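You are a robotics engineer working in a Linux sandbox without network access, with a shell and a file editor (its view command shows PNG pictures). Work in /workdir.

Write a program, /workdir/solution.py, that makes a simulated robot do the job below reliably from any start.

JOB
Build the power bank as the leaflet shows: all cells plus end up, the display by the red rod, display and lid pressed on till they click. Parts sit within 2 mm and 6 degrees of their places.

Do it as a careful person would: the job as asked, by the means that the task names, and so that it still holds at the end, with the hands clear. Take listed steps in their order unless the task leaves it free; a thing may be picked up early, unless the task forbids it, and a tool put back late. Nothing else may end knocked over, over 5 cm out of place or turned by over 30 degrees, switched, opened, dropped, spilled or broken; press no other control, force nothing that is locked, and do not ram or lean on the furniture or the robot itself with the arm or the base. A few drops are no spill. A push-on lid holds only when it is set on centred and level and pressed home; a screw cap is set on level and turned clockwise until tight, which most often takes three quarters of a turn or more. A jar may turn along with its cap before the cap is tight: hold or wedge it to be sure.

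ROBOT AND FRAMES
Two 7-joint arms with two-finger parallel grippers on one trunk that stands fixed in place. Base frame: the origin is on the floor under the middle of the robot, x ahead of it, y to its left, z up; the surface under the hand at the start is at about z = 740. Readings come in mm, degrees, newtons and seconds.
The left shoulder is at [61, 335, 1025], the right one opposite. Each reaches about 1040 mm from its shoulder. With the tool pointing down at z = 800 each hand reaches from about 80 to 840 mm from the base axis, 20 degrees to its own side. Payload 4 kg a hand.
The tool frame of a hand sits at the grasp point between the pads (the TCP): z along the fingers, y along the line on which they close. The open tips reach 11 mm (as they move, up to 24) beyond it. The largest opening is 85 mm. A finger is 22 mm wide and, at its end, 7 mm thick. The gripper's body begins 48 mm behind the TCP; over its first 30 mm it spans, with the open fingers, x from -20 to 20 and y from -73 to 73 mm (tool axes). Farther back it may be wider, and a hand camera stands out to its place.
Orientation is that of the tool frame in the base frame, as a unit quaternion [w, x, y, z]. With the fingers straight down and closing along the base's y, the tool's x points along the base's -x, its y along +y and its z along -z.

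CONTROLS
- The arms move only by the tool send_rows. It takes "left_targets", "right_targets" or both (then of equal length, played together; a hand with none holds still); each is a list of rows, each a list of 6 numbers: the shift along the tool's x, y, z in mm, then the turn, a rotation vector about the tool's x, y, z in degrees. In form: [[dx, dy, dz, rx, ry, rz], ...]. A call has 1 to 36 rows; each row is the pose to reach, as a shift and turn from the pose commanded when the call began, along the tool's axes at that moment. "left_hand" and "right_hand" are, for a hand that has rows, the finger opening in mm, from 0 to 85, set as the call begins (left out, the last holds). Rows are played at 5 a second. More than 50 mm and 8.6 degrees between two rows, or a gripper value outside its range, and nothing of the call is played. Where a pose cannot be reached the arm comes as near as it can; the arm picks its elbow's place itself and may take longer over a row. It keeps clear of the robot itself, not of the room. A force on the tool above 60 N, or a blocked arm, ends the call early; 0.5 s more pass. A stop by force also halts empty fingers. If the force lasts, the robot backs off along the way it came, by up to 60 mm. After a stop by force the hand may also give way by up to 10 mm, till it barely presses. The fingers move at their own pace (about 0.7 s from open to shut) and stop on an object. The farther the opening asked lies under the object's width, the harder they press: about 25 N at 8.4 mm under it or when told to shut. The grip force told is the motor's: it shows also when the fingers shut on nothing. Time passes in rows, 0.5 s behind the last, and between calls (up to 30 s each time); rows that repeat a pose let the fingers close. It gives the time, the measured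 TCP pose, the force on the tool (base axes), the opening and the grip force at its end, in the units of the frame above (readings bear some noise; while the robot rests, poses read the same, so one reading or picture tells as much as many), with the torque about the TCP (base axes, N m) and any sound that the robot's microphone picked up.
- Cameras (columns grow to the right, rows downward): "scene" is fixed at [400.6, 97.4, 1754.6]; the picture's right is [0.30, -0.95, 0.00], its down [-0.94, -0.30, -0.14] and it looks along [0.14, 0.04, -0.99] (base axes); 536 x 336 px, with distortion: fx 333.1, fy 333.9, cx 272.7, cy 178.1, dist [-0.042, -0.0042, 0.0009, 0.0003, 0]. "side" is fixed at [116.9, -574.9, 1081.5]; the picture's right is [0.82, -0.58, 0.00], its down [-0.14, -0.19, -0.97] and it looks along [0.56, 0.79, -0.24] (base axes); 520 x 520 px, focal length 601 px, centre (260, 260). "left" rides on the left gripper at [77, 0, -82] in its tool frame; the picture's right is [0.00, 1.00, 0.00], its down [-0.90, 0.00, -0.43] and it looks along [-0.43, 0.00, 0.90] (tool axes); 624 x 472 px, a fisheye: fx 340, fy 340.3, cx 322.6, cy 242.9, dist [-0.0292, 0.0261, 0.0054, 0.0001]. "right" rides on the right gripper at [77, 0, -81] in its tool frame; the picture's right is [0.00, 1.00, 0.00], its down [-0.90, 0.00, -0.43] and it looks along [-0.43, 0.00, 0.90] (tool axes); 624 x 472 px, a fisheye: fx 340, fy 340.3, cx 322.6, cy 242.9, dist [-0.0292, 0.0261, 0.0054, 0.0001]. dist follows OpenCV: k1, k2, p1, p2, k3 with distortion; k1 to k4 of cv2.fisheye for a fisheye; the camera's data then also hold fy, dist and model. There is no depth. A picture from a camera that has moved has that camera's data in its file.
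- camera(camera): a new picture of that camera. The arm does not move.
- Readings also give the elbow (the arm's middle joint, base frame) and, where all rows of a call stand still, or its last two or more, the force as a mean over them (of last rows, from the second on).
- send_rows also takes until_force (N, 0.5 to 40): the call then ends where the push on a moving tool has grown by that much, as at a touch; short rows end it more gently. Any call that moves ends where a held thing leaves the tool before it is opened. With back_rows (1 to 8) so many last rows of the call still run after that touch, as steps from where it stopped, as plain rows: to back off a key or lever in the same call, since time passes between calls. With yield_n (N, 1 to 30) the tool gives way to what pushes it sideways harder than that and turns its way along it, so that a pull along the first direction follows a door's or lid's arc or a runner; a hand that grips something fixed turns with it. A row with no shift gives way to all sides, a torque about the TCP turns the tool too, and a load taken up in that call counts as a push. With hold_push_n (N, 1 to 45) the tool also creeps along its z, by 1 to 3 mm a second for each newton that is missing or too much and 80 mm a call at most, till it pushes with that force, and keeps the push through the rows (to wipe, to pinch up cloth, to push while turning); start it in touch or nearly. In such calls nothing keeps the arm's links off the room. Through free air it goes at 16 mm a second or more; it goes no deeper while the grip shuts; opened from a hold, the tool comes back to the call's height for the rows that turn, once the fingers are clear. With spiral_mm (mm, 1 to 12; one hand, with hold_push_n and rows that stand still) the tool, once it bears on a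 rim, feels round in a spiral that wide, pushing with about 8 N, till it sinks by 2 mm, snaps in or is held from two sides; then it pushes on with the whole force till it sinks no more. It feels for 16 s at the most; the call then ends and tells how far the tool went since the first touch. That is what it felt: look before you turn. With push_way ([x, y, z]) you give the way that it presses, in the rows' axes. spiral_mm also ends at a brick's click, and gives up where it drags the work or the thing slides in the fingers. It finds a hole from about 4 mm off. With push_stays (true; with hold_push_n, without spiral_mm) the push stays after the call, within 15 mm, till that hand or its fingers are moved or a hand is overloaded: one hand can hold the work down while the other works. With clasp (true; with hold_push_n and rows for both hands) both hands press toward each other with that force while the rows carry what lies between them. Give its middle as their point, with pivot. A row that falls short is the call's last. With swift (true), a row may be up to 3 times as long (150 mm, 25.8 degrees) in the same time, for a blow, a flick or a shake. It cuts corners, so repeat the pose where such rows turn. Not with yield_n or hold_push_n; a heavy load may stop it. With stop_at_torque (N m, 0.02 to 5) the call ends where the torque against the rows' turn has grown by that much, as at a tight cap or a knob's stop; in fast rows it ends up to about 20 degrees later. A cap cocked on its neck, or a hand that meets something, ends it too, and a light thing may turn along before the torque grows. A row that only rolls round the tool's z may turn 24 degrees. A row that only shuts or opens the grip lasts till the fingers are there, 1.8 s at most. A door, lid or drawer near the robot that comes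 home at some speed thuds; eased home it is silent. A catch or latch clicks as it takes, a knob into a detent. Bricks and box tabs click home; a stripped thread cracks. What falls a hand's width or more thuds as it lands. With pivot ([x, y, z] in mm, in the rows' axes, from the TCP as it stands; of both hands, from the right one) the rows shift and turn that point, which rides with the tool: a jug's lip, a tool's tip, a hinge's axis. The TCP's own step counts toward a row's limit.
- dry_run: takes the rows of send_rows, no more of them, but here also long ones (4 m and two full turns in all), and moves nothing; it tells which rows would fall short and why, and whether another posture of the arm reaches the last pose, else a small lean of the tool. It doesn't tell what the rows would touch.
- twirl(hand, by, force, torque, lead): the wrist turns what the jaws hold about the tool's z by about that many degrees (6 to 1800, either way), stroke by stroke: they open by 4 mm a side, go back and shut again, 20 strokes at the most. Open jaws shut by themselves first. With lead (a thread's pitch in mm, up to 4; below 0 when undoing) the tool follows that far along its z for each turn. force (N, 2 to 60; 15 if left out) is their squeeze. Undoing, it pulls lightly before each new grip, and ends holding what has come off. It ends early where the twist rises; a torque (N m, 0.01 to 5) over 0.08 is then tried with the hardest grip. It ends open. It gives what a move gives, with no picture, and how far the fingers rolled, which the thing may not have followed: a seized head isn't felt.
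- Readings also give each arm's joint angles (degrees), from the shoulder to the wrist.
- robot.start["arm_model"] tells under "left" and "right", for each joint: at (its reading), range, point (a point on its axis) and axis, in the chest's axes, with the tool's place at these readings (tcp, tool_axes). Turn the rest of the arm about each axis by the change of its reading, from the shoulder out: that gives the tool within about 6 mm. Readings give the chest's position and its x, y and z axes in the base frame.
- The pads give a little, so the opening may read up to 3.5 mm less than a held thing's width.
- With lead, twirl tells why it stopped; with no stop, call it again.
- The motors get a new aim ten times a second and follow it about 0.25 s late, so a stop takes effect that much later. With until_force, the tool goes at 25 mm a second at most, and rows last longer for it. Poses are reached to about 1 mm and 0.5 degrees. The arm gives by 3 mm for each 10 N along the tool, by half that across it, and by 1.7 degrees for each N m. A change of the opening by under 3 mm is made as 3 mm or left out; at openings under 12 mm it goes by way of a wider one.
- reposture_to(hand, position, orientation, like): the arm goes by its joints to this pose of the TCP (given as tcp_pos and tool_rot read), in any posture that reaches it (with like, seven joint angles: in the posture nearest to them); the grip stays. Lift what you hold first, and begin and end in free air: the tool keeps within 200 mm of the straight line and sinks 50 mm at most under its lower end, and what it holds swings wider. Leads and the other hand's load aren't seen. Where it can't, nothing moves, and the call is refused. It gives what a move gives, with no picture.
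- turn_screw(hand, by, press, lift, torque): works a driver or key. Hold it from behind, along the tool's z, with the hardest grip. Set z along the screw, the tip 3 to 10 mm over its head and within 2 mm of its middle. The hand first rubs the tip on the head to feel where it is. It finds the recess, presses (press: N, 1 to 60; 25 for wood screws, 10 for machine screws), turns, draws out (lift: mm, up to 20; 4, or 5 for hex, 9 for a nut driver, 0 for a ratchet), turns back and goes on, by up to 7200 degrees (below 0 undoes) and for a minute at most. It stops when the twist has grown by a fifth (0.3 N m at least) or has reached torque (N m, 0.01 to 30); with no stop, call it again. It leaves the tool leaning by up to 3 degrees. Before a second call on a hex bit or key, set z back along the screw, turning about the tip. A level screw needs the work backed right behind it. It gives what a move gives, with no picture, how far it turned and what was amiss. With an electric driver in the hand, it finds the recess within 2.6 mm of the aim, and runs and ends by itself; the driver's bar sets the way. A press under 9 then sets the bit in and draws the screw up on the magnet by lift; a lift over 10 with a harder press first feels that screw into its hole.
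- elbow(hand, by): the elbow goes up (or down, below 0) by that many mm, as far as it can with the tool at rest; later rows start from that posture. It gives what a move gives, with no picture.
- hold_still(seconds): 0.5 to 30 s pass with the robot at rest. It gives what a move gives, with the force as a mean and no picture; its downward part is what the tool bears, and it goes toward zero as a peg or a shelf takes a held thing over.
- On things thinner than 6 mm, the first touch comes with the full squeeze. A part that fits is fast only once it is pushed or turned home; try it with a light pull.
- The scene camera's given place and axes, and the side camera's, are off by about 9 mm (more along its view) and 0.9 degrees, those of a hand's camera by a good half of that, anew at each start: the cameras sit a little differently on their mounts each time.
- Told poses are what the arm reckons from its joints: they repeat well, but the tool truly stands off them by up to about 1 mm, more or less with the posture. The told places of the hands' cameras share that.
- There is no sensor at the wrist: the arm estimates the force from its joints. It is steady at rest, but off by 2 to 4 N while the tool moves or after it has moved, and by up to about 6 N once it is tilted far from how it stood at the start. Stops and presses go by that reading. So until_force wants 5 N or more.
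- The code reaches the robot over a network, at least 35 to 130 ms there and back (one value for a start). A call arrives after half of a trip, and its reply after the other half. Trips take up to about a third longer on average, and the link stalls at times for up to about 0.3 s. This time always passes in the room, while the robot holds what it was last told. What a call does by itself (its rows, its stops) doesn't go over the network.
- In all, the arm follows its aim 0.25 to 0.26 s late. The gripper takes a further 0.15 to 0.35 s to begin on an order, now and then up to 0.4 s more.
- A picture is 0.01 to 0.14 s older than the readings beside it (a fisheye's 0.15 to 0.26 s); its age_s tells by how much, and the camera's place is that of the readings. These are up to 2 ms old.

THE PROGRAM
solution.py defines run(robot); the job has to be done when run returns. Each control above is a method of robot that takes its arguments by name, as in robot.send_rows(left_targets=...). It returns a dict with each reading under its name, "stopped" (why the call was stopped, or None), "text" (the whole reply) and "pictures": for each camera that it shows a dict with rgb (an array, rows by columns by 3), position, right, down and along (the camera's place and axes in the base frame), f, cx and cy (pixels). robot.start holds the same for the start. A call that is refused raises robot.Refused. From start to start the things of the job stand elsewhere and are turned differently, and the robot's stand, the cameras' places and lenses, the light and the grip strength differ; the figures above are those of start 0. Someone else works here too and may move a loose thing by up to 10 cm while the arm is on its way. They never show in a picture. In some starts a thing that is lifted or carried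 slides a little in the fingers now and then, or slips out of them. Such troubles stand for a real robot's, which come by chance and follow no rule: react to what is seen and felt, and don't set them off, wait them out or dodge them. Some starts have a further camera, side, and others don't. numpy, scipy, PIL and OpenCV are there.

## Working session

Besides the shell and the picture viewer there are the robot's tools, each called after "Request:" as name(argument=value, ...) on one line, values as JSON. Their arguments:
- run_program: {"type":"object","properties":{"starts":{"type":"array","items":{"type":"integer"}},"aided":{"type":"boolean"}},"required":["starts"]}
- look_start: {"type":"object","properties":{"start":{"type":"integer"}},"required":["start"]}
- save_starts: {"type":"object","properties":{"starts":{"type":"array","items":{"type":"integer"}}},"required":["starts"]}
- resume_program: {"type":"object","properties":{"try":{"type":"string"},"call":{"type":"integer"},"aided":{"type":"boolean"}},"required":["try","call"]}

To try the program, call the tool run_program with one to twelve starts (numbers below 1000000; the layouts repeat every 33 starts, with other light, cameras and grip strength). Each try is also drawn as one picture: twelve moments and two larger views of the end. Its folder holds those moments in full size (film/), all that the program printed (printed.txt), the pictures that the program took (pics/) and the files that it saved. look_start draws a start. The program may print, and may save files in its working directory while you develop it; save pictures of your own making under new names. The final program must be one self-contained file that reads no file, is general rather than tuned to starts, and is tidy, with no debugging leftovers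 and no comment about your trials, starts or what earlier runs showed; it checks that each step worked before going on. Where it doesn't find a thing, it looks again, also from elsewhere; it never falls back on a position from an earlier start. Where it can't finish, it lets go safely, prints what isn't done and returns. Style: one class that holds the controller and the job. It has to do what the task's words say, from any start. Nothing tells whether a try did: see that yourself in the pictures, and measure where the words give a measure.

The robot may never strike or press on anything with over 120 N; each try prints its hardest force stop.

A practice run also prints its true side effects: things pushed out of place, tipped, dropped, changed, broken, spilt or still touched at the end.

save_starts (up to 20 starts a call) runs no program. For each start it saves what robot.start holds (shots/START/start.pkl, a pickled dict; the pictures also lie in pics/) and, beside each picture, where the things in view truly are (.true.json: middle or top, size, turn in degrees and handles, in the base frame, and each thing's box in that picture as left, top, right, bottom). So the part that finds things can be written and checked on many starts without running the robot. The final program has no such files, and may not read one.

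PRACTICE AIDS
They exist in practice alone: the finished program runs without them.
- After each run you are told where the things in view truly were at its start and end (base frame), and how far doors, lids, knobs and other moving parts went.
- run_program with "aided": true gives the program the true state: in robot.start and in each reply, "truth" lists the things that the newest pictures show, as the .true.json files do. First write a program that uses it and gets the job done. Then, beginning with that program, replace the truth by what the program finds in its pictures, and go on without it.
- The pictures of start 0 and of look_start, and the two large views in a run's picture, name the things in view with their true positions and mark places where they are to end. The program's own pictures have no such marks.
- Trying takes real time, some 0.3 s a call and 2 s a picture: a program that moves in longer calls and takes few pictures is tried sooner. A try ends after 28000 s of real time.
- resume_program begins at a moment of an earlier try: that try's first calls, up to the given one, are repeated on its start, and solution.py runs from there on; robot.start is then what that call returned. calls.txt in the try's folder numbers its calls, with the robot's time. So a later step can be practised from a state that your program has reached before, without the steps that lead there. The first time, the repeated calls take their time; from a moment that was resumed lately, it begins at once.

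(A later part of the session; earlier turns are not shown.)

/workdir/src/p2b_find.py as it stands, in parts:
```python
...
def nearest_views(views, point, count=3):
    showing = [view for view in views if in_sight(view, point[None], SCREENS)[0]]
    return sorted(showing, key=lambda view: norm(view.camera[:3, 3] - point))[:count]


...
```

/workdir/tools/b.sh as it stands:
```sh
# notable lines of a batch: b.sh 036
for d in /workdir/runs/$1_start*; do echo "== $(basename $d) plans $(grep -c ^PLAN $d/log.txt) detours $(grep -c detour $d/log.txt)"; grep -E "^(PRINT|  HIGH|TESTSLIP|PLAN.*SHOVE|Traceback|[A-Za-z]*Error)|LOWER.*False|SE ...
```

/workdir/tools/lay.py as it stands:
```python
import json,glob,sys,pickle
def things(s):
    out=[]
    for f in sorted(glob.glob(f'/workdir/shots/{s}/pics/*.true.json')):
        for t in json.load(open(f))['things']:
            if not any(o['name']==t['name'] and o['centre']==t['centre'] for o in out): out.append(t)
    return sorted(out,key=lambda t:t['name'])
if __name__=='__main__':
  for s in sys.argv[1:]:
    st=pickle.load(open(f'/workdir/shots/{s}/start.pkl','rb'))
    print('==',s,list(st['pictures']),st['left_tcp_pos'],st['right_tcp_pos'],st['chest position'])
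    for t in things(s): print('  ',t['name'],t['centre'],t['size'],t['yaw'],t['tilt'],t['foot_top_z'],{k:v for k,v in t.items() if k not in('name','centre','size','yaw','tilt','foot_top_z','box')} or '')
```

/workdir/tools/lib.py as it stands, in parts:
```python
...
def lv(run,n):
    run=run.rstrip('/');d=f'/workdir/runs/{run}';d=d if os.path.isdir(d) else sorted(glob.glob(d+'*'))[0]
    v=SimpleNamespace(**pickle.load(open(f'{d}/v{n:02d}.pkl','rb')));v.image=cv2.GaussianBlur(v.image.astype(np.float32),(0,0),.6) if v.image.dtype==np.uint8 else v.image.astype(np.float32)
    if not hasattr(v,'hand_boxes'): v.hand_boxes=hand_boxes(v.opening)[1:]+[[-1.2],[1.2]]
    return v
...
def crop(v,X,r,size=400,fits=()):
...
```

Request:
run_program(starts=[363,364,365,366,369,370,371,372,373,375,376,378], aided=true)

```text
start 363: the program ran to its end; ended at 904 s after 499 calls; force stops 0; side effects: none; picture: runs/039_start363/film.png
truly, at the start (base frame, mm): green spring board middle [680.0, -85.0, 755.0], turned -90.0 degrees; tall grey cell holder middle [742.0, 414.0, 755.0], turned 160.0 degrees; purple cell middle [468.0, -30.0, 778.0], turned 18.0 degrees; purple cell middle [510.0, -85.0, 778.0], turned -90.0 degrees; purple cell middle [508.0, -174.0, 778.0], turned -111.0 degrees; purple cell middle [565.0, -30.0, 778.0], turned -90.0 degrees; purple cell middle [565.0, -85.0, 778.0], turned -90.0 degrees; purple cell middle [565.0, -140.0, 778.0], turned -90.0 degrees; white cell holder middle [580.0, 345.0, 752.0], turned -90.0 degrees; blue control board middle [673.0, 40.0, 753.0], turned 159.0 degrees; orange button middle [645.0, 91.0, 751.0], turned 166.0 degrees; aluminium sleeve middle [730.0, 292.0, 790.0], turned -133.0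 degrees; charge display middle [760.0, -113.0, 750.0], turned 109.0 degrees; black port lid middle [482.0, 420.0, 750.0], turned -23.0 degrees; black end cap middle [570.0, 130.0, 795.0], turned -90.0 degrees; green job board middle [625.0, 130.0, 759.0], turned -90.0 degrees
truly, at the end (base frame, mm): green spring board middle [570.0, 130.0, 763.0], turned -90.0 degrees; tall grey cell holder middle [570.0, 130.0, 771.0], turned -90.0 degrees; purple cell middle [571.0, 182.0, 798.0], turned 168.0 degrees; purple cell middle [570.0, 161.0, 798.0], turned -15.0 degrees; purple cell middle [570.0, 140.0, 798.0], turned 38.0 degrees; purple cell middle [571.0, 78.0, 798.0], turned 113.0 degrees; purple cell middle [571.0, 119.0, 798.0], turned 60.0 degrees; purple cell middle [570.0, 98.0, 798.0], turned 60.0 degrees; white cell holder middle [570.0, 130.0, 827.0], turned -90.0 degrees; blue control board middle [570.0, 130.0, 839.0], turned -90.0 degrees; orange button middle [571.0, 118.0, 844.0], turned -56.0 degrees; aluminium sleeve middle [570.0, 130.0, 801.0], turned 90.0 degrees; charge display middle [570.0, 88.0, 842.0], turned -90.0 degrees; black port lid middle [570.0, 130.0, 843.0], turned -90.0 degrees; white usb lead middle [487.0, 603.0, 742.0]; white wide usb plug middle [466.0, 698.0, 744.0], turned 0.0 degrees

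start 364: the program ran to its end; ended at 869 s after 509 calls; force stops 0; side effects: none; picture: runs/039_start364/film.png
truly, at the start (base frame, mm): green spring board middle [680.0, -85.0, 755.0], turned -90.0 degrees; tall grey cell holder middle [654.0, 309.0, 755.0], turned -79.0 degrees; purple cell middle [478.0, -34.0, 778.0], turned 93.0 degrees; purple cell middle [485.0, -79.0, 778.0], turned 47.0 degrees; purple cell middle [532.0, -243.0, 749.0], turned 1.0 degrees; purple cell middle [565.0, -30.0, 778.0], turned -90.0 degrees; purple cell middle [565.0, -85.0, 778.0], turned -90.0 degrees; purple cell middle [565.0, -140.0, 778.0], turned -90.0 degrees; white cell holder middle [580.0, 345.0, 752.0], turned -90.0 degrees; blue control board middle [671.0, 162.0, 753.0], turned 5.0 degrees; orange button middle [703.0, 90.0, 751.0], turned 136.0 degrees; aluminium sleeve middle [710.0, 345.0, 790.0], turned -90.0 degrees; charge display middle [770.0, -139.0, 750.0], turned 42.0 degrees; black port lid middle [476.0, 350.0, 750.0], turned 140.0 degrees; black end cap middle [570.0, 130.0, 795.0], turned -90.0 degrees; green job board middle [625.0, 130.0, 759.0], turned -90.0 degrees
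truly, at the end (base frame, mm): green spring board middle [570.0, 129.0, 763.0], turned -90.0 degrees; tall grey cell holder middle [571.0, 129.0, 771.0], turned 90.0 degrees; purple cell middle [570.0, 139.0, 798.0], turned -117.0 degrees; purple cell middle [571.0, 98.0, 798.0], turned -163.0 degrees; purple cell middle [571.0, 77.0, 798.0], turned 78.0 degrees; purple cell middle [570.0, 161.0, 798.0], turned 60.0 degrees; purple cell middle [570.0, 182.0, 798.0], turned 60.0 degrees; purple cell middle [570.0, 119.0, 798.0], turned 60.0 degrees; white cell holder middle [571.0, 130.0, 827.0], turned -90.0 degrees; blue control board middle [570.0, 130.0, 839.0], turned -90.0 degrees; orange button middle [570.0, 118.0, 844.0], turned -73.0 degrees; aluminium sleeve middle [570.0, 130.0, 801.0], turned -90.0 degrees; charge display middle [570.0, 88.0, 842.0], turned -90.0 degrees; black port lid middle [570.0, 130.0, 843.0], turned -90.0 degrees; white usb lead middle [487.0, 603.0, 742.0]; blue usb lead middle [563.0, 628.0, 742.0]

start 365: the program ran to its end; ended at 1178 s after 631 calls; force stops 0; side effects: none; picture: runs/039_start365/film.png
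truly, at the start (base frame, mm): green spring board middle [680.0, -85.0, 755.0], turned -90.0 degrees; tall grey cell holder middle [634.0, 328.0, 755.0], turned 94.0 degrees; purple cell middle [419.0, -6.0, 749.0], turned 88.0 degrees; purple cell middle [510.0, -85.0, 778.0], turned -90.0 degrees; purple cell middle [510.0, -140.0, 778.0], turned -90.0 degrees; purple cell middle [565.0, -30.0, 778.0], turned -90.0 degrees; purple cell middle [565.0, -85.0, 778.0], turned -90.0 degrees; purple cell middle [565.0, -140.0, 778.0], turned -90.0 degrees; white cell holder middle [580.0, 345.0, 752.0], turned -90.0 degrees; blue control board middle [682.0, 152.0, 753.0], turned -134.0 degrees; orange button middle [609.0, -230.0, 745.0], turned -127.0 degrees; aluminium sleeve middle [769.0, 360.0, 790.0], turned -84.0 degrees; charge display middle [733.0, -115.0, 750.0], turned -90.0 degrees; black port lid middle [517.0, 440.0, 750.0], turned -76.0 degrees; black end cap middle [570.0, 130.0, 795.0], turned -90.0 degrees; green job board middle [625.0, 130.0, 759.0], turned -90.0 degrees
truly, at the end (base frame, mm): green spring board middle [570.0, 130.0, 763.0], turned -90.0 degrees; tall grey cell holder middle [571.0, 131.0, 771.0], turned 90.0 degrees; purple cell middle [571.0, 100.0, 798.0], turned 146.0 degrees; purple cell middle [570.0, 162.0, 798.0], turned -13.0 degrees; purple cell middle [571.0, 79.0, 798.0], turned 132.0 degrees; purple cell middle [571.0, 142.0, 798.0], turned 60.0 degrees; purple cell middle [571.0, 121.0, 798.0], turned 60.0 degrees; purple cell middle [570.0, 183.0, 798.0], turned 60.0 degrees; white cell holder middle [571.0, 131.0, 827.0], turned -90.0 degrees; blue control board middle [570.0, 130.0, 839.0], turned -90.0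 degrees; orange button middle [570.0, 118.0, 844.0], turned -126.0 degrees; aluminium sleeve middle [571.0, 131.0, 801.0], turned 90.0 degrees; charge display middle [571.0, 88.0, 842.0], turned -90.0 degrees; black port lid middle [570.0, 130.0, 843.0], turned -90.0 degrees; white usb lead middle [487.0, 603.0, 742.0]; white wide usb plug middle [466.0, 698.0, 744.0], turned 0.0 degrees
solution.py:1419: UserWarning: Gimbal lock detected. Setting third angle to zero since it is not possible to uniquely determine all angles.
  plan = self.choose(step)

start 366: the program ran to its end; ended at 1535 s after 799 calls; force stops 0; side effects: none; picture: runs/039_start366/film.png
truly, at the start (base frame, mm): green spring board middle [680.0, -85.0, 755.0], turned -90.0 degrees; tall grey cell holder middle [640.0, 345.0, 755.0], turned -90.0 degrees; purple cell middle [440.0, -71.0, 772.0], turned 81.0 degrees; purple cell middle [510.0, -85.0, 778.0], turned -90.0 degrees; purple cell middle [510.0, -140.0, 778.0], turned -90.0 degrees; purple cell middle [568.0, -1.0, 778.0], turned 71.0 degrees; purple cell middle [565.0, -85.0, 778.0], turned -90.0 degrees; purple cell middle [565.0, -140.0, 778.0], turned -90.0 degrees; white cell holder middle [586.0, 433.0, 752.0], turned 92.0 degrees; blue control board middle [623.0, -85.0, 760.0], turned -90.0 degrees; orange button middle [750.0, -192.0, 751.0], turned 34.0 degrees; aluminium sleeve middle [698.0, 280.0, 790.0], turned 106.0 degrees; charge display middle [733.0, -115.0, 750.0], turned -90.0 degrees; black port lid middle [493.0, 450.0, 750.0], turned 130.0 degrees; black end cap middle [570.0, 130.0, 795.0], turned -90.0 degrees; green job board middle [625.0, 130.0, 759.0], turned -90.0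 degrees
truly, at the end (base frame, mm): green spring board middle [570.0, 130.0, 763.0], turned -90.0 degrees; tall grey cell holder middle [571.0, 131.0, 771.0], turned -90.0 degrees; purple cell middle [571.0, 99.0, 798.0], turned 169.0 degrees; purple cell middle [571.0, 141.0, 798.0], turned 60.0 degrees; purple cell middle [571.0, 120.0, 798.0], turned 57.0 degrees; purple cell middle [571.0, 162.0, 798.0], turned -146.0 degrees; purple cell middle [571.0, 79.0, 798.0], turned 165.0 degrees; purple cell middle [571.0, 183.0, 798.0], turned 60.0 degrees; white cell holder middle [571.0, 130.0, 827.0], turned 90.0 degrees; blue control board middle [571.0, 130.0, 839.0], turned -90.0 degrees; orange button middle [570.0, 118.0, 844.0], turned -176.0 degrees; aluminium sleeve middle [570.0, 130.0, 801.0], turned 90.0 degrees; charge display middle [571.0, 88.0, 842.0], turned -90.0 degrees; black port lid middle [570.0, 130.0, 843.0], turned -90.0 degrees; white usb lead middle [487.0, 603.0, 742.0]; white wide usb plug middle [466.0, 698.0, 744.0], turned 0.0 degrees
solution.py:1419: UserWarning: Gimbal lock detected. Setting third angle to zero since it is not possible to uniquely determine all angles.
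  plan = self.choose(step)

start 369: the program ran to its end; ended at 728 s after 425 calls; force stops 0; side effects: none; picture: runs/039_start369/film.png
truly, at the start (base frame, mm): green spring board middle [680.0, -85.0, 755.0], turned -90.0 degrees; tall grey cell holder middle [719.0, 274.0, 755.0], turned 45.0 degrees; purple cell middle [519.0, -9.0, 778.0], turned 46.0 degrees; purple cell middle [519.0, -118.0, 778.0], turned -67.0 degrees; purple cell middle [424.0, -201.0, 772.0], turned 88.0 degrees; purple cell middle [565.0, -30.0, 778.0], turned -90.0 degrees; purple cell middle [565.0, -85.0, 778.0], turned -90.0 degrees; purple cell middle [565.0, -140.0, 778.0], turned -90.0 degrees; white cell holder middle [580.0, 345.0, 752.0], turned -90.0 degrees; blue control board middle [613.0, 38.0, 753.0], turned 93.0 degrees; orange button middle [751.0, 99.0, 751.0], turned 64.0 degrees; aluminium sleeve middle [761.0, 391.0, 790.0], turned 17.0 degrees; charge display middle [733.0, -115.0, 750.0], turned -90.0 degrees; black port lid middle [474.0, 354.0, 750.0], turned 24.0 degrees; black end cap middle [570.0, 130.0, 795.0], turned -90.0 degrees; green job board middle [625.0, 130.0, 759.0], turned -90.0 degrees
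truly, at the end (base frame, mm): green spring board middle [570.0, 130.0, 763.0], turned -90.0 degrees; tall grey cell holder middle [571.0, 130.0, 771.0], turned -90.0 degrees; purple cell middle [571.0, 183.0, 798.0], turned -164.0 degrees; purple cell middle [571.0, 79.0, 798.0], turned 83.0 degrees; purple cell middle [571.0, 121.0, 798.0], turned -122.0 degrees; purple cell middle [571.0, 162.0, 798.0], turned 60.0 degrees; purple cell middle [571.0, 100.0, 798.0], turned 60.0 degrees; purple cell middle [571.0, 141.0, 798.0], turned 60.0 degrees; white cell holder middle [571.0, 131.0, 827.0], turned -90.0 degrees; blue control board middle [571.0, 130.0, 839.0], turned -90.0 degrees; orange button middle [571.0, 118.0, 844.0], turned 151.0 degrees; aluminium sleeve middle [570.0, 130.0, 801.0], turned 90.0 degrees; charge display middle [571.0, 88.0, 842.0], turned -90.0 degrees; black port lid middle [570.0, 130.0, 843.0], turned -90.0 degrees; white usb lead middle [487.0, 603.0, 742.0]; white wide usb plug middle [466.0, 698.0, 744.0], turned 0.0 degrees

start 370: the program ran to its end; ended at 843 s after 448 calls; force stops 0; side effects: none; picture: runs/039_start370/film.png
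truly, at the start (base frame, mm): green spring board middle [730.0, -85.0, 755.0], turned -90.0 degrees; tall grey cell holder middle [690.0, 345.0, 755.0], turned -90.0 degrees; purple cell middle [576.0, 3.0, 778.0], turned 99.0 degrees; purple cell middle [560.0, -85.0, 778.0], turned -90.0 degrees; purple cell middle [560.0, -140.0, 778.0], turned -90.0 degrees; purple cell middle [615.0, -30.0, 778.0], turned -90.0 degrees; purple cell middle [615.0, -85.0, 778.0], turned -90.0 degrees; purple cell middle [615.0, -140.0, 778.0], turned -90.0 degrees; white cell holder middle [630.0, 345.0, 752.0], turned -90.0 degrees; blue control board middle [736.0, 76.0, 753.0], turned 52.0 degrees; orange button middle [676.0, -230.0, 745.0], turned -138.0 degrees; aluminium sleeve middle [679.0, 235.0, 790.0], turned -1.0 degrees; charge display middle [813.0, -144.0, 750.0], turned 5.0 degrees; black port lid middle [521.0, 404.0, 750.0], turned 21.0 degrees; black end cap middle [620.0, 130.0, 795.0], turned -90.0 degrees; green job board middle [675.0, 130.0, 759.0], turned -90.0 degrees
truly, at the end (base frame, mm): green spring board middle [620.0, 130.0, 763.0], turned -90.0 degrees; tall grey cell holder middle [621.0, 129.0, 771.0], turned -90.0 degrees; purple cell middle [621.0, 140.0, 798.0], turned -111.0 degrees; purple cell middle [621.0, 98.0, 798.0], turned 60.0 degrees; purple cell middle [620.0, 119.0, 798.0], turned 60.0 degrees; purple cell middle [620.0, 181.0, 798.0], turned 60.0 degrees; purple cell middle [621.0, 161.0, 798.0], turned 60.0 degrees; purple cell middle [621.0, 77.0, 798.0], turned 105.0 degrees; white cell holder middle [621.0, 130.0, 827.0], turned -90.0 degrees; blue control board middle [620.0, 130.0, 839.0], turned -90.0 degrees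; orange button middle [620.0, 118.0, 844.0], turned 163.0 degrees; aluminium sleeve middle [621.0, 129.0, 801.0], turned 90.0 degrees; charge display middle [620.0, 88.0, 842.0], turned -90.0 degrees; black port lid middle [620.0, 130.0, 843.0], turned -90.0 degrees; white usb lead middle [537.0, 603.0, 742.0]; white wide usb plug middle [516.0, 697.0, 744.0], turned 0.0 degrees

start 371: the program ran to its end; ended at 762 s after 443 calls; force stops 0; side effects: none; picture: runs/039_start371/film.png
truly, at the start (base frame, mm): green spring board middle [680.0, -85.0, 755.0], turned -90.0 degrees; tall grey cell holder middle [600.0, 421.0, 755.0], turned 118.0 degrees; purple cell middle [527.0, 15.0, 778.0], turned 160.0 degrees; purple cell middle [510.0, -85.0, 778.0], turned -90.0 degrees; purple cell middle [546.0, -208.0, 778.0], turned -8.0 degrees; purple cell middle [565.0, -30.0, 778.0], turned -90.0 degrees; purple cell middle [565.0, -85.0, 778.0], turned -90.0 degrees; purple cell middle [565.0, -140.0, 778.0], turned -90.0 degrees; white cell holder middle [729.0, 411.0, 752.0], turned -52.0 degrees; blue control board middle [789.0, -191.0, 752.0], turned 156.0 degrees; orange button middle [630.0, 82.0, 751.0], turned -175.0 degrees; aluminium sleeve middle [408.0, 410.0, 754.0], turned 92.0 degrees; charge display middle [733.0, -115.0, 750.0], turned -90.0 degrees; black port lid middle [517.0, 345.0, 750.0], turned -90.0 degrees; black end cap middle [570.0, 130.0, 795.0], turned -90.0 degrees; green job board middle [625.0, 130.0, 759.0], turned -90.0 degrees
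truly, at the end (base frame, mm): green spring board middle [570.0, 130.0, 763.0], turned -90.0 degrees; tall grey cell holder middle [570.0, 131.0, 771.0], turned 90.0 degrees; purple cell middle [570.0, 120.0, 798.0], turned -125.0 degrees; purple cell middle [570.0, 141.0, 798.0], turned 60.0 degrees; purple cell middle [570.0, 79.0, 798.0], turned 142.0 degrees; purple cell middle [570.0, 183.0, 798.0], turned 60.0 degrees; purple cell middle [570.0, 100.0, 798.0], turned 60.0 degrees; purple cell middle [570.0, 162.0, 798.0], turned 60.0 degrees; white cell holder middle [570.0, 131.0, 827.0], turned -90.0 degrees; blue control board middle [570.0, 131.0, 839.0], turned -90.0 degrees; orange button middle [570.0, 119.0, 844.0], turned -86.0 degrees; aluminium sleeve middle [570.0, 131.0, 801.0], turned -90.0 degrees; charge display middle [570.0, 89.0, 842.0], turned -90.0 degrees; black port lid middle [570.0, 130.0, 843.0], turned -90.0 degrees; white usb lead middle [487.0, 603.0, 742.0]; white wide usb plug middle [466.0, 697.0, 744.0], turned 0.0 degrees

start 372: the program ran to its end; ended at 798 s after 466 calls; force stops 0; side effects: none; picture: runs/039_start372/film.png
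truly, at the start (base frame, mm): green spring board middle [730.0, -35.0, 755.0], turned -90.0 degrees; tall grey cell holder middle [693.0, 281.0, 755.0], turned -102.0 degrees; purple cell middle [576.0, 73.0, 778.0], turned 142.0 degrees; purple cell middle [560.0, -35.0, 778.0], turned -90.0 degrees; purple cell middle [567.0, -116.0, 778.0], turned -97.0 degrees; purple cell middle [615.0, 20.0, 778.0], turned -90.0 degrees; purple cell middle [615.0, -35.0, 778.0], turned -90.0 degrees; purple cell middle [615.0, -90.0, 778.0], turned -90.0 degrees; white cell holder middle [630.0, 395.0, 752.0], turned -90.0 degrees; blue control board middle [659.0, -171.0, 751.0], turned -16.0 degrees; orange button middle [680.0, 120.0, 751.0], turned 23.0 degrees; aluminium sleeve middle [732.0, 439.0, 790.0], turned 28.0 degrees; charge display middle [783.0, -65.0, 750.0], turned -90.0 degrees; black port lid middle [527.0, 444.0, 750.0], turned -74.0 degrees; black end cap middle [620.0, 180.0, 795.0], turned -90.0 degrees; green job board middle [675.0, 180.0, 759.0], turned -90.0 degrees
truly, at the end (base frame, mm): green spring board middle [621.0, 180.0, 763.0], turned -90.0 degrees; tall grey cell holder middle [621.0, 179.0, 771.0], turned 90.0 degrees; purple cell middle [621.0, 148.0, 798.0], turned -143.0 degrees; purple cell middle [621.0, 169.0, 798.0], turned 60.0 degrees; purple cell middle [621.0, 190.0, 798.0], turned -22.0 degrees; purple cell middle [621.0, 232.0, 798.0], turned 60.0 degrees; purple cell middle [621.0, 211.0, 798.0], turned 60.0 degrees; purple cell middle [621.0, 127.0, 798.0], turned 60.0 degrees; white cell holder middle [621.0, 179.0, 827.0], turned -90.0 degrees; blue control board middle [621.0, 179.0, 839.0], turned -90.0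 degrees; orange button middle [620.0, 167.0, 844.0], turned 113.0 degrees; aluminium sleeve middle [621.0, 179.0, 801.0], turned 90.0 degrees; charge display middle [621.0, 137.0, 842.0], turned -90.0 degrees; black port lid middle [620.0, 180.0, 843.0], turned -90.0 degrees; white usb lead middle [537.0, 653.0, 742.0]; black end cap middle [620.0, 180.0, 795.0], turned -90.0 degrees

start 373: the program ran to its end; ended at 849 s after 472 calls; force stops 0; side effects: none; picture: runs/039_start373/film.png
truly, at the start (base frame, mm): green spring board middle [680.0, -85.0, 755.0], turned -90.0 degrees; tall grey cell holder middle [755.0, 283.0, 755.0], turned 106.0 degrees; purple cell middle [447.0, -94.0, 772.0], turned 162.0 degrees; purple cell middle [517.0, -64.0, 778.0], turned 7.0 degrees; purple cell middle [510.0, -140.0, 778.0], turned -90.0 degrees; purple cell middle [565.0, -30.0, 778.0], turned -90.0 degrees; purple cell middle [565.0, -85.0, 778.0], turned -90.0 degrees; purple cell middle [565.0, -140.0, 778.0], turned -90.0 degrees; white cell holder middle [580.0, 345.0, 752.0], turned -90.0 degrees; blue control board middle [633.0, 99.0, 753.0], turned 73.0 degrees; orange button middle [612.0, -228.0, 745.0], turned -134.0 degrees; aluminium sleeve middle [618.0, 235.0, 790.0], turned -1.0 degrees; charge display middle [755.0, -131.0, 750.0], turned 44.0 degrees; black port lid middle [459.0, 401.0, 750.0], turned 137.0 degrees; black end cap middle [570.0, 130.0, 795.0], turned -90.0 degrees; green job board middle [625.0, 130.0, 759.0], turned -90.0 degrees
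truly, at the end (base frame, mm): green spring board middle [570.0, 130.0, 763.0], turned -90.0 degrees; tall grey cell holder middle [570.0, 130.0, 771.0], turned -90.0 degrees; purple cell middle [570.0, 182.0, 798.0], turned -47.0 degrees; purple cell middle [570.0, 99.0, 798.0], turned 157.0 degrees; purple cell middle [570.0, 78.0, 798.0], turned 60.0 degrees; purple cell middle [570.0, 140.0, 798.0], turned 60.0 degrees; purple cell middle [570.0, 162.0, 798.0], turned 60.0 degrees; purple cell middle [570.0, 120.0, 798.0], turned -15.0 degrees; white cell holder middle [570.0, 130.0, 827.0], turned -90.0 degrees; blue control board middle [570.0, 130.0, 839.0], turned -90.0 degrees; orange button middle [570.0, 119.0, 844.0], turned -134.0 degrees; aluminium sleeve middle [570.0, 130.0, 801.0], turned 90.0 degrees; charge display middle [570.0, 88.0, 842.0], turned -90.0 degrees; black port lid middle [570.0, 130.0, 843.0], turned -90.0 degrees; white usb lead middle [487.0, 603.0, 742.0]; white wide usb plug middle [466.0, 698.0, 744.0], turned 0.0 degrees

start 375: the program ran to its end; ended at 883 s after 500 calls; force stops 0; side effects: none; picture: runs/039_start375/film.png
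truly, at the start (base frame, mm): green spring board middle [730.0, -35.0, 755.0], turned -90.0 degrees; tall grey cell holder middle [697.0, 436.0, 755.0], turned 66.0 degrees; purple cell middle [490.0, 56.0, 772.0], turned 75.0 degrees; purple cell middle [581.0, -10.0, 778.0], turned -36.0 degrees; purple cell middle [530.0, -66.0, 778.0], turned 80.0 degrees; purple cell middle [615.0, 20.0, 778.0], turned -90.0 degrees; purple cell middle [615.0, -35.0, 778.0], turned -90.0 degrees; purple cell middle [615.0, -90.0, 778.0], turned -90.0 degrees; white cell holder middle [630.0, 395.0, 752.0], turned -90.0 degrees; blue control board middle [688.0, 150.0, 753.0], turned -95.0 degrees; orange button middle [716.0, 167.0, 751.0], turned -130.0 degrees; aluminium sleeve middle [776.0, 337.0, 790.0], turned 94.0 degrees; charge display middle [783.0, -65.0, 750.0], turned -90.0 degrees; black port lid middle [582.0, 495.0, 750.0], turned 93.0 degrees; black end cap middle [620.0, 180.0, 795.0], turned -90.0 degrees; green job board middle [675.0, 180.0, 759.0], turned -90.0 degrees
truly, at the end (base frame, mm): green spring board middle [621.0, 179.0, 763.0], turned -90.0 degrees; tall grey cell holder middle [620.0, 179.0, 771.0], turned -90.0 degrees; purple cell middle [620.0, 169.0, 798.0], turned -135.0 degrees; purple cell middle [620.0, 148.0, 798.0], turned 114.0 degrees; purple cell middle [620.0, 189.0, 798.0], turned -130.0 degrees; purple cell middle [621.0, 211.0, 798.0], turned -14.0 degrees; purple cell middle [620.0, 231.0, 798.0], turned 60.0 degrees; purple cell middle [621.0, 127.0, 798.0], turned 60.0 degrees; white cell holder middle [620.0, 179.0, 827.0], turned -90.0 degrees; blue control board middle [620.0, 179.0, 839.0], turned -90.0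 degrees; orange button middle [620.0, 167.0, 844.0], turned 19.0 degrees; aluminium sleeve middle [620.0, 180.0, 801.0], turned -90.0 degrees; charge display middle [620.0, 137.0, 842.0], turned -90.0 degrees; black port lid middle [620.0, 180.0, 843.0], turned -90.0 degrees; white usb lead middle [537.0, 653.0, 742.0]; black end cap middle [620.0, 180.0, 795.0], turned -90.0 degrees

start 376: the program ran to its end; ended at 792 s after 460 calls; force stops 0; side effects: none; picture: runs/039_start376/film.png
truly, at the start (base frame, mm): green spring board middle [730.0, -135.0, 755.0], turned -90.0 degrees; tall grey cell holder middle [690.0, 295.0, 755.0], turned -90.0 degrees; purple cell middle [491.0, -121.0, 772.0], turned 47.0 degrees; purple cell middle [560.0, -135.0, 778.0], turned -90.0 degrees; purple cell middle [545.0, -223.0, 778.0], turned 161.0 degrees; purple cell middle [601.0, -100.0, 778.0], turned 11.0 degrees; purple cell middle [615.0, -135.0, 778.0], turned -90.0 degrees; purple cell middle [615.0, -190.0, 778.0], turned -90.0 degrees; white cell holder middle [625.0, 236.0, 752.0], turned -115.0 degrees; blue control board middle [811.0, -61.0, 753.0], turned -92.0 degrees; orange button middle [640.0, -230.0, 751.0], turned 7.0 degrees; aluminium sleeve middle [778.0, 370.0, 790.0], turned 51.0 degrees; charge display middle [768.0, -190.0, 750.0], turned -118.0 degrees; black port lid middle [533.0, 387.0, 750.0], turned 47.0 degrees; black end cap middle [620.0, 80.0, 795.0], turned -90.0 degrees; green job board middle [675.0, 80.0, 759.0], turned -90.0 degrees
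truly, at the end (base frame, mm): green spring board middle [621.0, 80.0, 763.0], turned -90.0 degrees; tall grey cell holder middle [621.0, 80.0, 771.0], turned 90.0 degrees; purple cell middle [620.0, 131.0, 798.0], turned -164.0 degrees; purple cell middle [621.0, 90.0, 798.0], turned 60.0 degrees; purple cell middle [621.0, 48.0, 798.0], turned -50.0 degrees; purple cell middle [620.0, 110.0, 798.0], turned -154.0 degrees; purple cell middle [621.0, 28.0, 798.0], turned 60.0 degrees; purple cell middle [621.0, 69.0, 798.0], turned 60.0 degrees; white cell holder middle [621.0, 80.0, 827.0], turned -90.0 degrees; blue control board middle [620.0, 80.0, 839.0], turned -90.0 degrees; orange button middle [621.0, 68.0, 844.0], turned 157.0 degrees; aluminium sleeve middle [621.0, 80.0, 801.0], turned 90.0 degrees; charge display middle [620.0, 38.0, 842.0], turned -90.0 degrees; black port lid middle [620.0, 80.0, 843.0], turned -90.0 degrees; white usb lead middle [537.0, 553.0, 742.0]; white wide usb plug middle [516.0, 648.0, 744.0], turned 0.0 degrees

start 378: the program ran to its end; ended at 799 s after 349 calls; force stops 0; side effects: none; picture: runs/039_start378/film.png
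truly, at the start (base frame, mm): green spring board middle [680.0, -135.0, 755.0], turned -90.0 degrees; tall grey cell holder middle [640.0, 295.0, 755.0], turned -90.0 degrees; purple cell middle [456.0, -99.0, 772.0], turned -106.0 degrees; purple cell middle [510.0, -135.0, 778.0], turned -90.0 degrees; purple cell middle [528.0, -202.0, 778.0], turned 105.0 degrees; purple cell middle [565.0, -80.0, 778.0], turned -90.0 degrees; purple cell middle [565.0, -135.0, 778.0], turned -90.0 degrees; purple cell middle [565.0, -190.0, 778.0], turned -90.0 degrees; white cell holder middle [580.0, 295.0, 752.0], turned -90.0 degrees; blue control board middle [674.0, 72.0, 753.0], turned -100.0 degrees; orange button middle [686.0, -39.0, 751.0], turned 42.0 degrees; aluminium sleeve middle [767.0, 366.0, 790.0], turned -48.0 degrees; charge display middle [752.0, -171.0, 750.0], turned 8.0 degrees; black port lid middle [518.0, 362.0, 750.0], turned -76.0 degrees; black end cap middle [570.0, 80.0, 795.0], turned -90.0 degrees; green job board middle [625.0, 80.0, 759.0], turned -90.0 degrees
truly, at the end (base frame, mm): green spring board middle [680.0, -135.0, 755.0], turned -90.0 degrees; tall grey cell holder middle [640.0, 295.0, 755.0], turned -90.0 degrees; purple cell middle [456.0, -99.0, 772.0], turned -106.0 degrees; purple cell middle [510.0, -135.0, 778.0], turned -90.0 degrees; purple cell middle [528.0, -202.0, 778.0], turned 105.0 degrees; purple cell middle [565.0, -80.0, 778.0], turned -90.0 degrees; purple cell middle [565.0, -135.0, 778.0], turned -90.0 degrees; purple cell middle [565.0, -190.0, 778.0], turned -90.0 degrees; white cell holder middle [580.0, 295.0, 752.0], turned -90.0 degrees; blue control board middle [674.0, 72.0, 753.0],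 turned -100.0 degrees; orange button middle [686.0, -39.0, 751.0], turned 42.0 degrees; aluminium sleeve middle [767.0, 366.0, 790.0], turned -48.0 degrees; charge display middle [752.0, -171.0, 750.0], turned 8.0 degrees; black port lid middle [518.0, 362.0, 750.0], turned -76.0 degrees; white usb lead middle [487.0, 553.0, 742.0]; white wide usb plug middle [466.0, 647.0, 744.0], turned 0.0 degrees
```

```bash
cd /workdir; bash tools/b.sh 039 150 16 | grep -v "Not fitted"; grep -vE "^  view|^      T [^s]" runs/039_start378/log.txt | sed -n 1,32p | cut -c1-170
```

```text
== 039_start363 plans 17 detours 1
      1 PRINT Setback: the cell slipped out of the fingers
      1   REVIEW button False [ 37.72  74.82 -10.78  -0.    -0.    -0.04] sc 0.61 st 0.02
== 039_start364 plans 18 detours 3
      1   REVIEW control board False [-31.95 100.77 -10.94  95.3   -0.06  -0.07] sc 0.80 st 0.03
      1   LOWER sleeve ((1.0), 0, 0) False
== 039_start365 plans 24 detours 9
      1 PRINT Setback: the cell slipped out of the fingers
== 039_start366 plans 25 detours 7
      3 PRINT Setback: the cell slipped out of the fingers
      1 PRINT Setback: the white holder slipped out of the fingers
      1   HIGH white holder
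      2 PRINT Setback: the white holder slipped out of the fingers
== 039_start369 plans 14 detours 0
== 039_start370 plans 15 detours 1
== 039_start371 plans 15 detours 1
== 039_start372 plans 16 detours 1
      1   LOWER sleeve ((1.0), 0, 0) False
      1   SEATED sleeve False
== 039_start373 plans 17 detours 2
      1 SHORT clock: 558.7
      1 PRINT Setback: the left arm fell short
== 039_start375 plans 18 detours 3
      1   REVIEW grey holder False [-255.71   76.21  -10.71  155.84    0.02    0.  ] sc 0.91 st 0.04
== 039_start376 plans 15 detours 1
      1   SEATED cell False
      1   SEATED sleeve False
== 039_start378 plans 4 detours 0
      4 PRINT Setback: there is no way to take the spring board
  mv l call 4 t 13 [567.1 161.8 219.9 -19. ] e [ 0.05 -0.5   0.1 ]    F [1.4, 0.7, 0.6] o 85.2  load None
CAL left [570.02  80.4  756.77 -90.39   0.     0.  ] [-6.53 -1.39  1.37 -0.34  0.06  0.58]
CAL right [569.69  79.71 756.76 -90.     0.     0.  ] [-1.93 -0.3   1.66 -0.31  0.41  0.26]
STOCK 72s
    grey holder True [-215.19   68.84  -11.25    0.12    0.15    0.23] sc 0.63 st 0.02 m 1.24
    control board True [  7.74 103.69 -11.93 -10.09   0.09  -0.03] sc 0.73 st 0.04 m 1.22
    cell True [215.16  -6.05 -11.17   0.    -0.1   -0.61] sc 0.54 st 0.02 m 1.20
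    cell True [159.76  -5.54 -10.93  -0.     0.09  -0.25] sc 0.55 st 0.02 m 1.18
    spring board True [215.2  109.7   -4.23  -0.09  -0.03  -0.15] sc 0.72 st 0.11 m 1.18
    cell True [269.87  -5.53 -11.05  -0.     0.03  -0.21] sc 0.56 st 0.02 m 1.17
    button True [118.98 115.81 -10.5    0.    -0.    -0.04] sc 0.49 st 0.05 m 1.17
    cell True [214.68 -60.06 -10.99  -0.     0.04   0.07] sc 0.52 st 0.02 m 1.16
    lid True [-281.52  -53.65  -11.25   14.31   -0.11    0.21] sc 0.50 st 0.02 m 1.16
    cell True [281.35 -41.9  -10.86  -0.    -0.06  -0.04] sc 0.48 st 0.02 m 1.11
    cell True [ 178.74 -113.82  -16.58   -0.     -0.11    0.35] sc 0.58 st 0.01 m 1.10
    white holder True [-215.09    8.18  -10.61    0.08    0.08   -0.03] sc 0.43 st 0.02 m 0.96
    display True [250.75 181.15 -10.75  97.96   0.01   0.08] sc 0.55 st 0.01 m 0.89
    sleeve False [ -3.89 -14.75  16.58   0.07  -0.41  98.98] sc 0.40 st 0.01 m 1.09
PLAN 0 spring board call 61 None 11s
PRINT Setback: there is no way to take the spring board
  mv r call 62 t 122 [ 124.31 -103.2   204.64  125.27] e [-0.04  0.04  0.01]    F [-0.9, -0.2, 0.3] o 85.2  load None
  mv r call 64 t 124 [ 124.31 -103.    254.84  125.27] e [ 0.06  0.13 -0.16]    F [0.0, -0.3, 0.0] o 85.2  load None
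      T spring board [214.72 110.3   -1.76] 0.0 0
      T sleeve [-286.28  197.32   33.24] 42.0 0
STOCK 63s
    grey holder True [-215.24   68.92  -11.28    0.12    0.14    0.25] sc 0.65 st 0.01 m 1.25
    cell True [269.92  -5.69 -11.2   -0.    -0.05  -0.3 ] sc 0.59 st 0.02 m 1.23
    control board True [  7.65 103.78 -11.9  -10.16   0.12   0.01] sc 0.72 st 0.03 m 1.21
    cell True [159.71  -6.17 -10.98  -0.     0.02  -0.73] sc 0.57 st 0.02 m 1.21
    cell True [214.87  -5.95 -11.04  -0.     0.01  -0.42] sc 0.54 st 0.02 m 1.19
    button True [118.02 115.28 -10.62  -0.    -0.    -0.01] sc 0.49 st 0.03 m 1.16
    lid True [-281.34  -53.44  -11.14   14.15    0.03    0.12] sc 0.51 st 0.01 m 1.16
```

```bash
cd /workdir && grep -B6 -A12 "^SHORT" runs/039_start373/log.txt | cut -c1-260 | grep -vE "^right|^left_(torque|open|grip|wrist)|^chest"; grep "^PLAN" runs/039_start373/log.txt | sed -n 9,13p | cut -c1-170; for p in "039_start364 sleeve" "039_start372 sleeve" "038_start344 sleeve"; do set -- $p; grep -E "HAND sleeve|fit (jig|white)|mv.*load \[|LOWER|^PLAN" runs/$1/log.txt | sed -n '/^PLAN 12/,/^PLAN 13/p' | grep -vE " (8|15) | 9 +F" | cut -c1-175; echo; done; cat > /tmp/v.py <<'E'
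import sys;sys.path.insert(0,'/workdir/tools')
from lib import *
V=nearest_views([lv('039_start378',i) for i in range(6,19)],np.array([-286,197,30.]),2)
cv2.imwrite('/tmp/a.png',np.hstack([crop(v,(-270,210,30),170,500) for v in V])[...,::-1])
E
python3 /tmp/v.py
```

```text
  HAND control board [-0.05  0.01  0.16  0.    0.16 -0.06] 
  mv l call 308 t 546 [-302.42   56.13   47.56   44.57] e [0.06 0.93 0.57]    F [0.1, -0.5, -1.0] o 6.8  load [-259.04   99.66   19.13   44.9     0.01    0.23]
  mv l call 309 t 547 [-303.42   56.83   27.86   44.71] e [ 0.12 -0.27  0.21] 9   F [-0.9, -1.2, -0.1] o 6.8  load [-260.09  100.42   -0.55   45.     -0.01    0.19]
  mv l call 310 t 549 [-303.22   56.93   18.26   44.65] e [ 1.26 -0.2  -0.63] 6   F [0.6, 0.9, 1.9] o 6.8  load [-259.97  100.57  -10.19   45.04    0.03    0.29]
  mv l call 311 t 550 [-303.02   56.63   16.96   44.82] e [0.29 0.16 0.24]    F [-0.1, 0.0, 0.4] o 17.3  load None
PLAN 9 control board call 313 ('control board', 'left', (0, 0, 0, 0), 0, 'cost 0.0', 'direct') 0s
SHORT clock: 558.7
left_tcp_pos: [636.2, 423.2, 890.5]
left_tool_rot: [-0.002, 0.918, 0.396, 0.001]
left_joint angles: [21.6, 79.6, 108.4, 70.5, 94.3, -110.4, -175.2]
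left_elbow: [451.1, 189.9, 1095.1]
left hand out of reach, approached as far as the arm can: row 20 (row 20: joint 7 at its end (1 is at the shoulder); short by 2.0 mm and 10.0 degrees)
PLAN 8 white holder call 266 ('white holder', 'left', (0, 0, 0, 0), 0, 'cost 0.0', 'direct') 0s
PLAN 9 control board call 290 ('control board', 'left', (0, 11, -45, 180), 0, 'cost 20.3', ('detour', array([-260. ,  100. ,  -10.5,   45. ,    0. ,    0. ]))) 2s
PLAN 9 control board call 313 ('control board', 'left', (0, 0, 0, 0), 0, 'cost 0.0', 'direct') 0s
PLAN 9 control board call 318 ('control board', 'left', (0, 0, 0, 0), 0, 'cost 0.0', 'direct') 0s
PLAN 10 display call 342 ('display', 'right', (0, 0, -15, 180), 0, 'cost 8.5', ('detour', array([  0. , 100. , -10.5,  90. ,   0. ,   0. ]))) 1s
PLAN 12 sleeve call 441 ('sleeve', 'left', (0, 0, 0, 0), 0, 'cost 0.0', 'direct') 0s
  HAND sleeve [ 0.59  0.23 -0.09 -0.01 -0.78 -0.07] 
  HAND sleeve [-0.77  0.19  0.37  0.19  0.36 -0.05] 
    fit jig sc 0.90 n 78 pose [-0.17 -0.11 -0.01  0.04  0.    0.  ] d [-0.17 -0.11 -0.01  0.    0.    0.04]
    fit white holder sc 0.50 n 184 pose [ 0.21  0.24 63.96  0.08  0.01 -0.01] d [ 0.39  0.35 -0.03 -0.01  0.01  0.04]
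  mv l call 460 t 778 [   0.25    0.83  162.14 -180.  ] e [  0.94   0.5  -76.95] 6 STOP  F [-0.7, 0.9, -1.0] o 28.8  load [-0.13  1.14 75.41 -0.11 -0.02  0.1 ]
  HAND sleeve [-0.75  0.06 -0.5   0.03  0.17 -0.03] 
  HAND sleeve [ 0.33 -0.24  0.36 -0.13 -0.06 -0.05] 
  LOWER sleeve (np.float64(1.0), 0, 0) False
  mv l call 467 t 793 [  -0.59  -54.67  195.54 -179.35] e [ 1.25  0.45 -0.46]    F [-0.9, -0.5, -1.5] o 28.8  load [ -0.65 -54.8  108.67   0.46  -0.4   -0.16]
  HAND sleeve [-0.15  0.03  0.3   0.03  0.01 -0.03] 
    fit jig sc 0.86 n 61 pose [ 0.05 -0.06 -0.04  0.07 -0.   -0.  ] d [ 0.05 -0.06 -0.04 -0.   -0.    0.07]
    fit white holder sc 0.70 n 26 pose [-0.05 -0.04 63.97  0.07 -0.01 -0.  ] d [-0.11  0.03  0.    0.   -0.   -0.  ]
  mv l call 470 t 796 [  -0.65    0.53  194.14 -179.75] e [1.39 0.67 0.6 ]    F [-0.5, -0.2, -1.2] o 28.8  load [ -1.35   0.19 107.57   0.02  -0.07  -0.29]
  mv l call 472 t 800 [   0.15   -0.27  160.14 -179.83] e [  1.01  -0.28 -75.1 ] 6 STOP  F [-0.6, 0.0, -0.5] o 28.8  load [-0.42 -0.48 73.57 -0.06 -0.15 -0.21]
  HAND sleeve [ 0.98 -0.   -0.19 -0.   -0.66 -0.02] 
  LOWER sleeve (np.float64(-1.0), 0, 0) True
    fit jig sc 0.60 n 296 pose [-0.19  0.45  0.34  0.19 -0.    0.  ] d [-0.19  0.45  0.34  0.   -0.    0.19]
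PLAN 13 lid call 481 ('lid', 'left', (0, 0, 0, 0), 0, 'cost 0.0', 'direct') 0s

PLAN 12 sleeve call 395 ('sleeve', 'left', (0, 0, 0, 0), 0, 'cost 0.0', 'direct') 0s
  HAND sleeve [-0.68  0.01  0.16  0.16  0.24  0.04] 
  HAND sleeve [-0.05 -0.02  0.09 -0.08 -0.07  0.16] 
    fit jig sc 0.80 n 87 pose [ 0.71  0.19 -0.01 -0.01 -0.    0.  ] d [ 0.71  0.19 -0.01  0.   -0.   -0.01]
    fit white holder sc 0.55 n 158 pose [ 0.93  0.69 63.95 -0.1  -0.01  0.03] d [ 0.22  0.5  -0.04  0.03 -0.01 -0.09]
  mv l call 414 t 700 [  1.47   1.5  109.3  179.84] e [ -0.12   0.6  -23.52] 6 STOP  F [-0.4, -0.3, 1.5] o 28.8  load [ 1.23  1.25 21.97  0.04 -0.16 -0.08]
  HAND sleeve [-0.13 -0.19 -0.7  -0.16  0.19 -0.06] 
  HAND sleeve [-0.02 -0.02 -0.14 -0.02  0.02 -0.01] 
  LOWER sleeve (np.float64(1.0), 0, 0) False
  HAND sleeve [ 0.13  0.04  0.38 -0.04 -0.16 -0.14] 
    fit jig sc 0.88 n 85 pose [ 0.89 -0.43 -0.03  0.07 -0.    0.  ] d [ 0.89 -0.43 -0.03  0.   -0.    0.07]
    fit white holder sc 0.41 n 220 pose [ 1.07  0.18 64.02 -0.01  0.01 -0.02] d [ 0.18  0.61  0.05 -0.02  0.01 -0.08]
  mv l call 426 t 722 [  1.27   0.    86.7  179.92] e [ 0.2  -0.12 -0.38] 6   F [-0.3, -0.1, -0.2] o 28.8  load [ 0.76  0.07 -1.09 -0.1   0.05  0.02]
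  LOWER sleeve (np.float64(-1.0), 0, 0) True
    fit jig sc 0.70 n 301 pose [ 0.59 -0.3  -0.09 -0.05 -0.   -0.  ] d [ 0.59 -0.3  -0.09 -0.   -0.   -0.05]
PLAN 13 lid call 437 ('lid', 'left', (0, 0, 0, 0), 0, 'cost 0.0', 'direct') 0s

PLAN 12 sleeve call 435 ('sleeve', 'left', (0, 0, 0, 0), 0, 'cost 0.5', 'direct') 0s
  HAND sleeve [-0.21 -0.35  0.05 -0.37  0.27 -0.08] 
  HAND sleeve [-0.14 -0.31  0.45 -0.17  0.14 -0.15] 
    fit jig sc 0.84 n 93 pose [ 0.32  0.16  0.01  0.08  0.01 -0.  ] d [ 0.32  0.16  0.01 -0.    0.01  0.08]
    fit white holder sc 0.48 n 179 pose [ 0.6   0.51 63.98 -0.04 -0.01  0.02] d [ 0.27  0.35 -0.03  0.02 -0.02 -0.13]
  mv l call 455 t 792 [  -0.17    0.72  109.62 -179.95] e [  0.33   0.58 -24.34] 6 STOP  F [0.6, -0.3, -1.9] o 28.9  load [-0.04  0.79 22.82 -0.18  0.09 -0.05]
  HAND sleeve [ 0.08  0.05 -0.77  0.06 -0.18  0.09] 
  HAND sleeve [-0.01  0.01  0.    0.01  0.01 -0.01] 
  LOWER sleeve (np.float64(1.0), 0, 0) False
  HAND sleeve [ 0.04  0.05  0.18  0.03 -0.14 -0.05] 
    fit jig sc 0.89 n 94 pose [ 0.14 -0.1  -0.02  0.14 -0.01 -0.01] d [ 0.14 -0.1  -0.02 -0.01 -0.01  0.14]
    fit white holder sc 0.53 n 239 pose [ 0.42  0.15 63.87  0.17 -0.04  0.02] d [ 0.29  0.25 -0.11  0.03 -0.03  0.04]
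  mv l call 467 t 815 [   0.24   -0.18   86.12 -179.47] e [ 0.34 -0.24 -0.37] 6   F [-0.4, 2.5, 0.1] o 28.9  load [ 0.35  0.13 -1.27  0.33 -0.15  0.13]
  LOWER sleeve (np.float64(-1.0), 0, 0) True
    fit jig sc 0.70 n 298 pose [ 0.32  0.01  0.07  0.06 -0.01  0.  ] d [ 0.32  0.01  0.07  0.   -0.01  0.06]
PLAN 13 lid call 473 ('lid', 'left', (0, 0, 0, 180), 0, 'cost 0.1', 'direct') 0s
```

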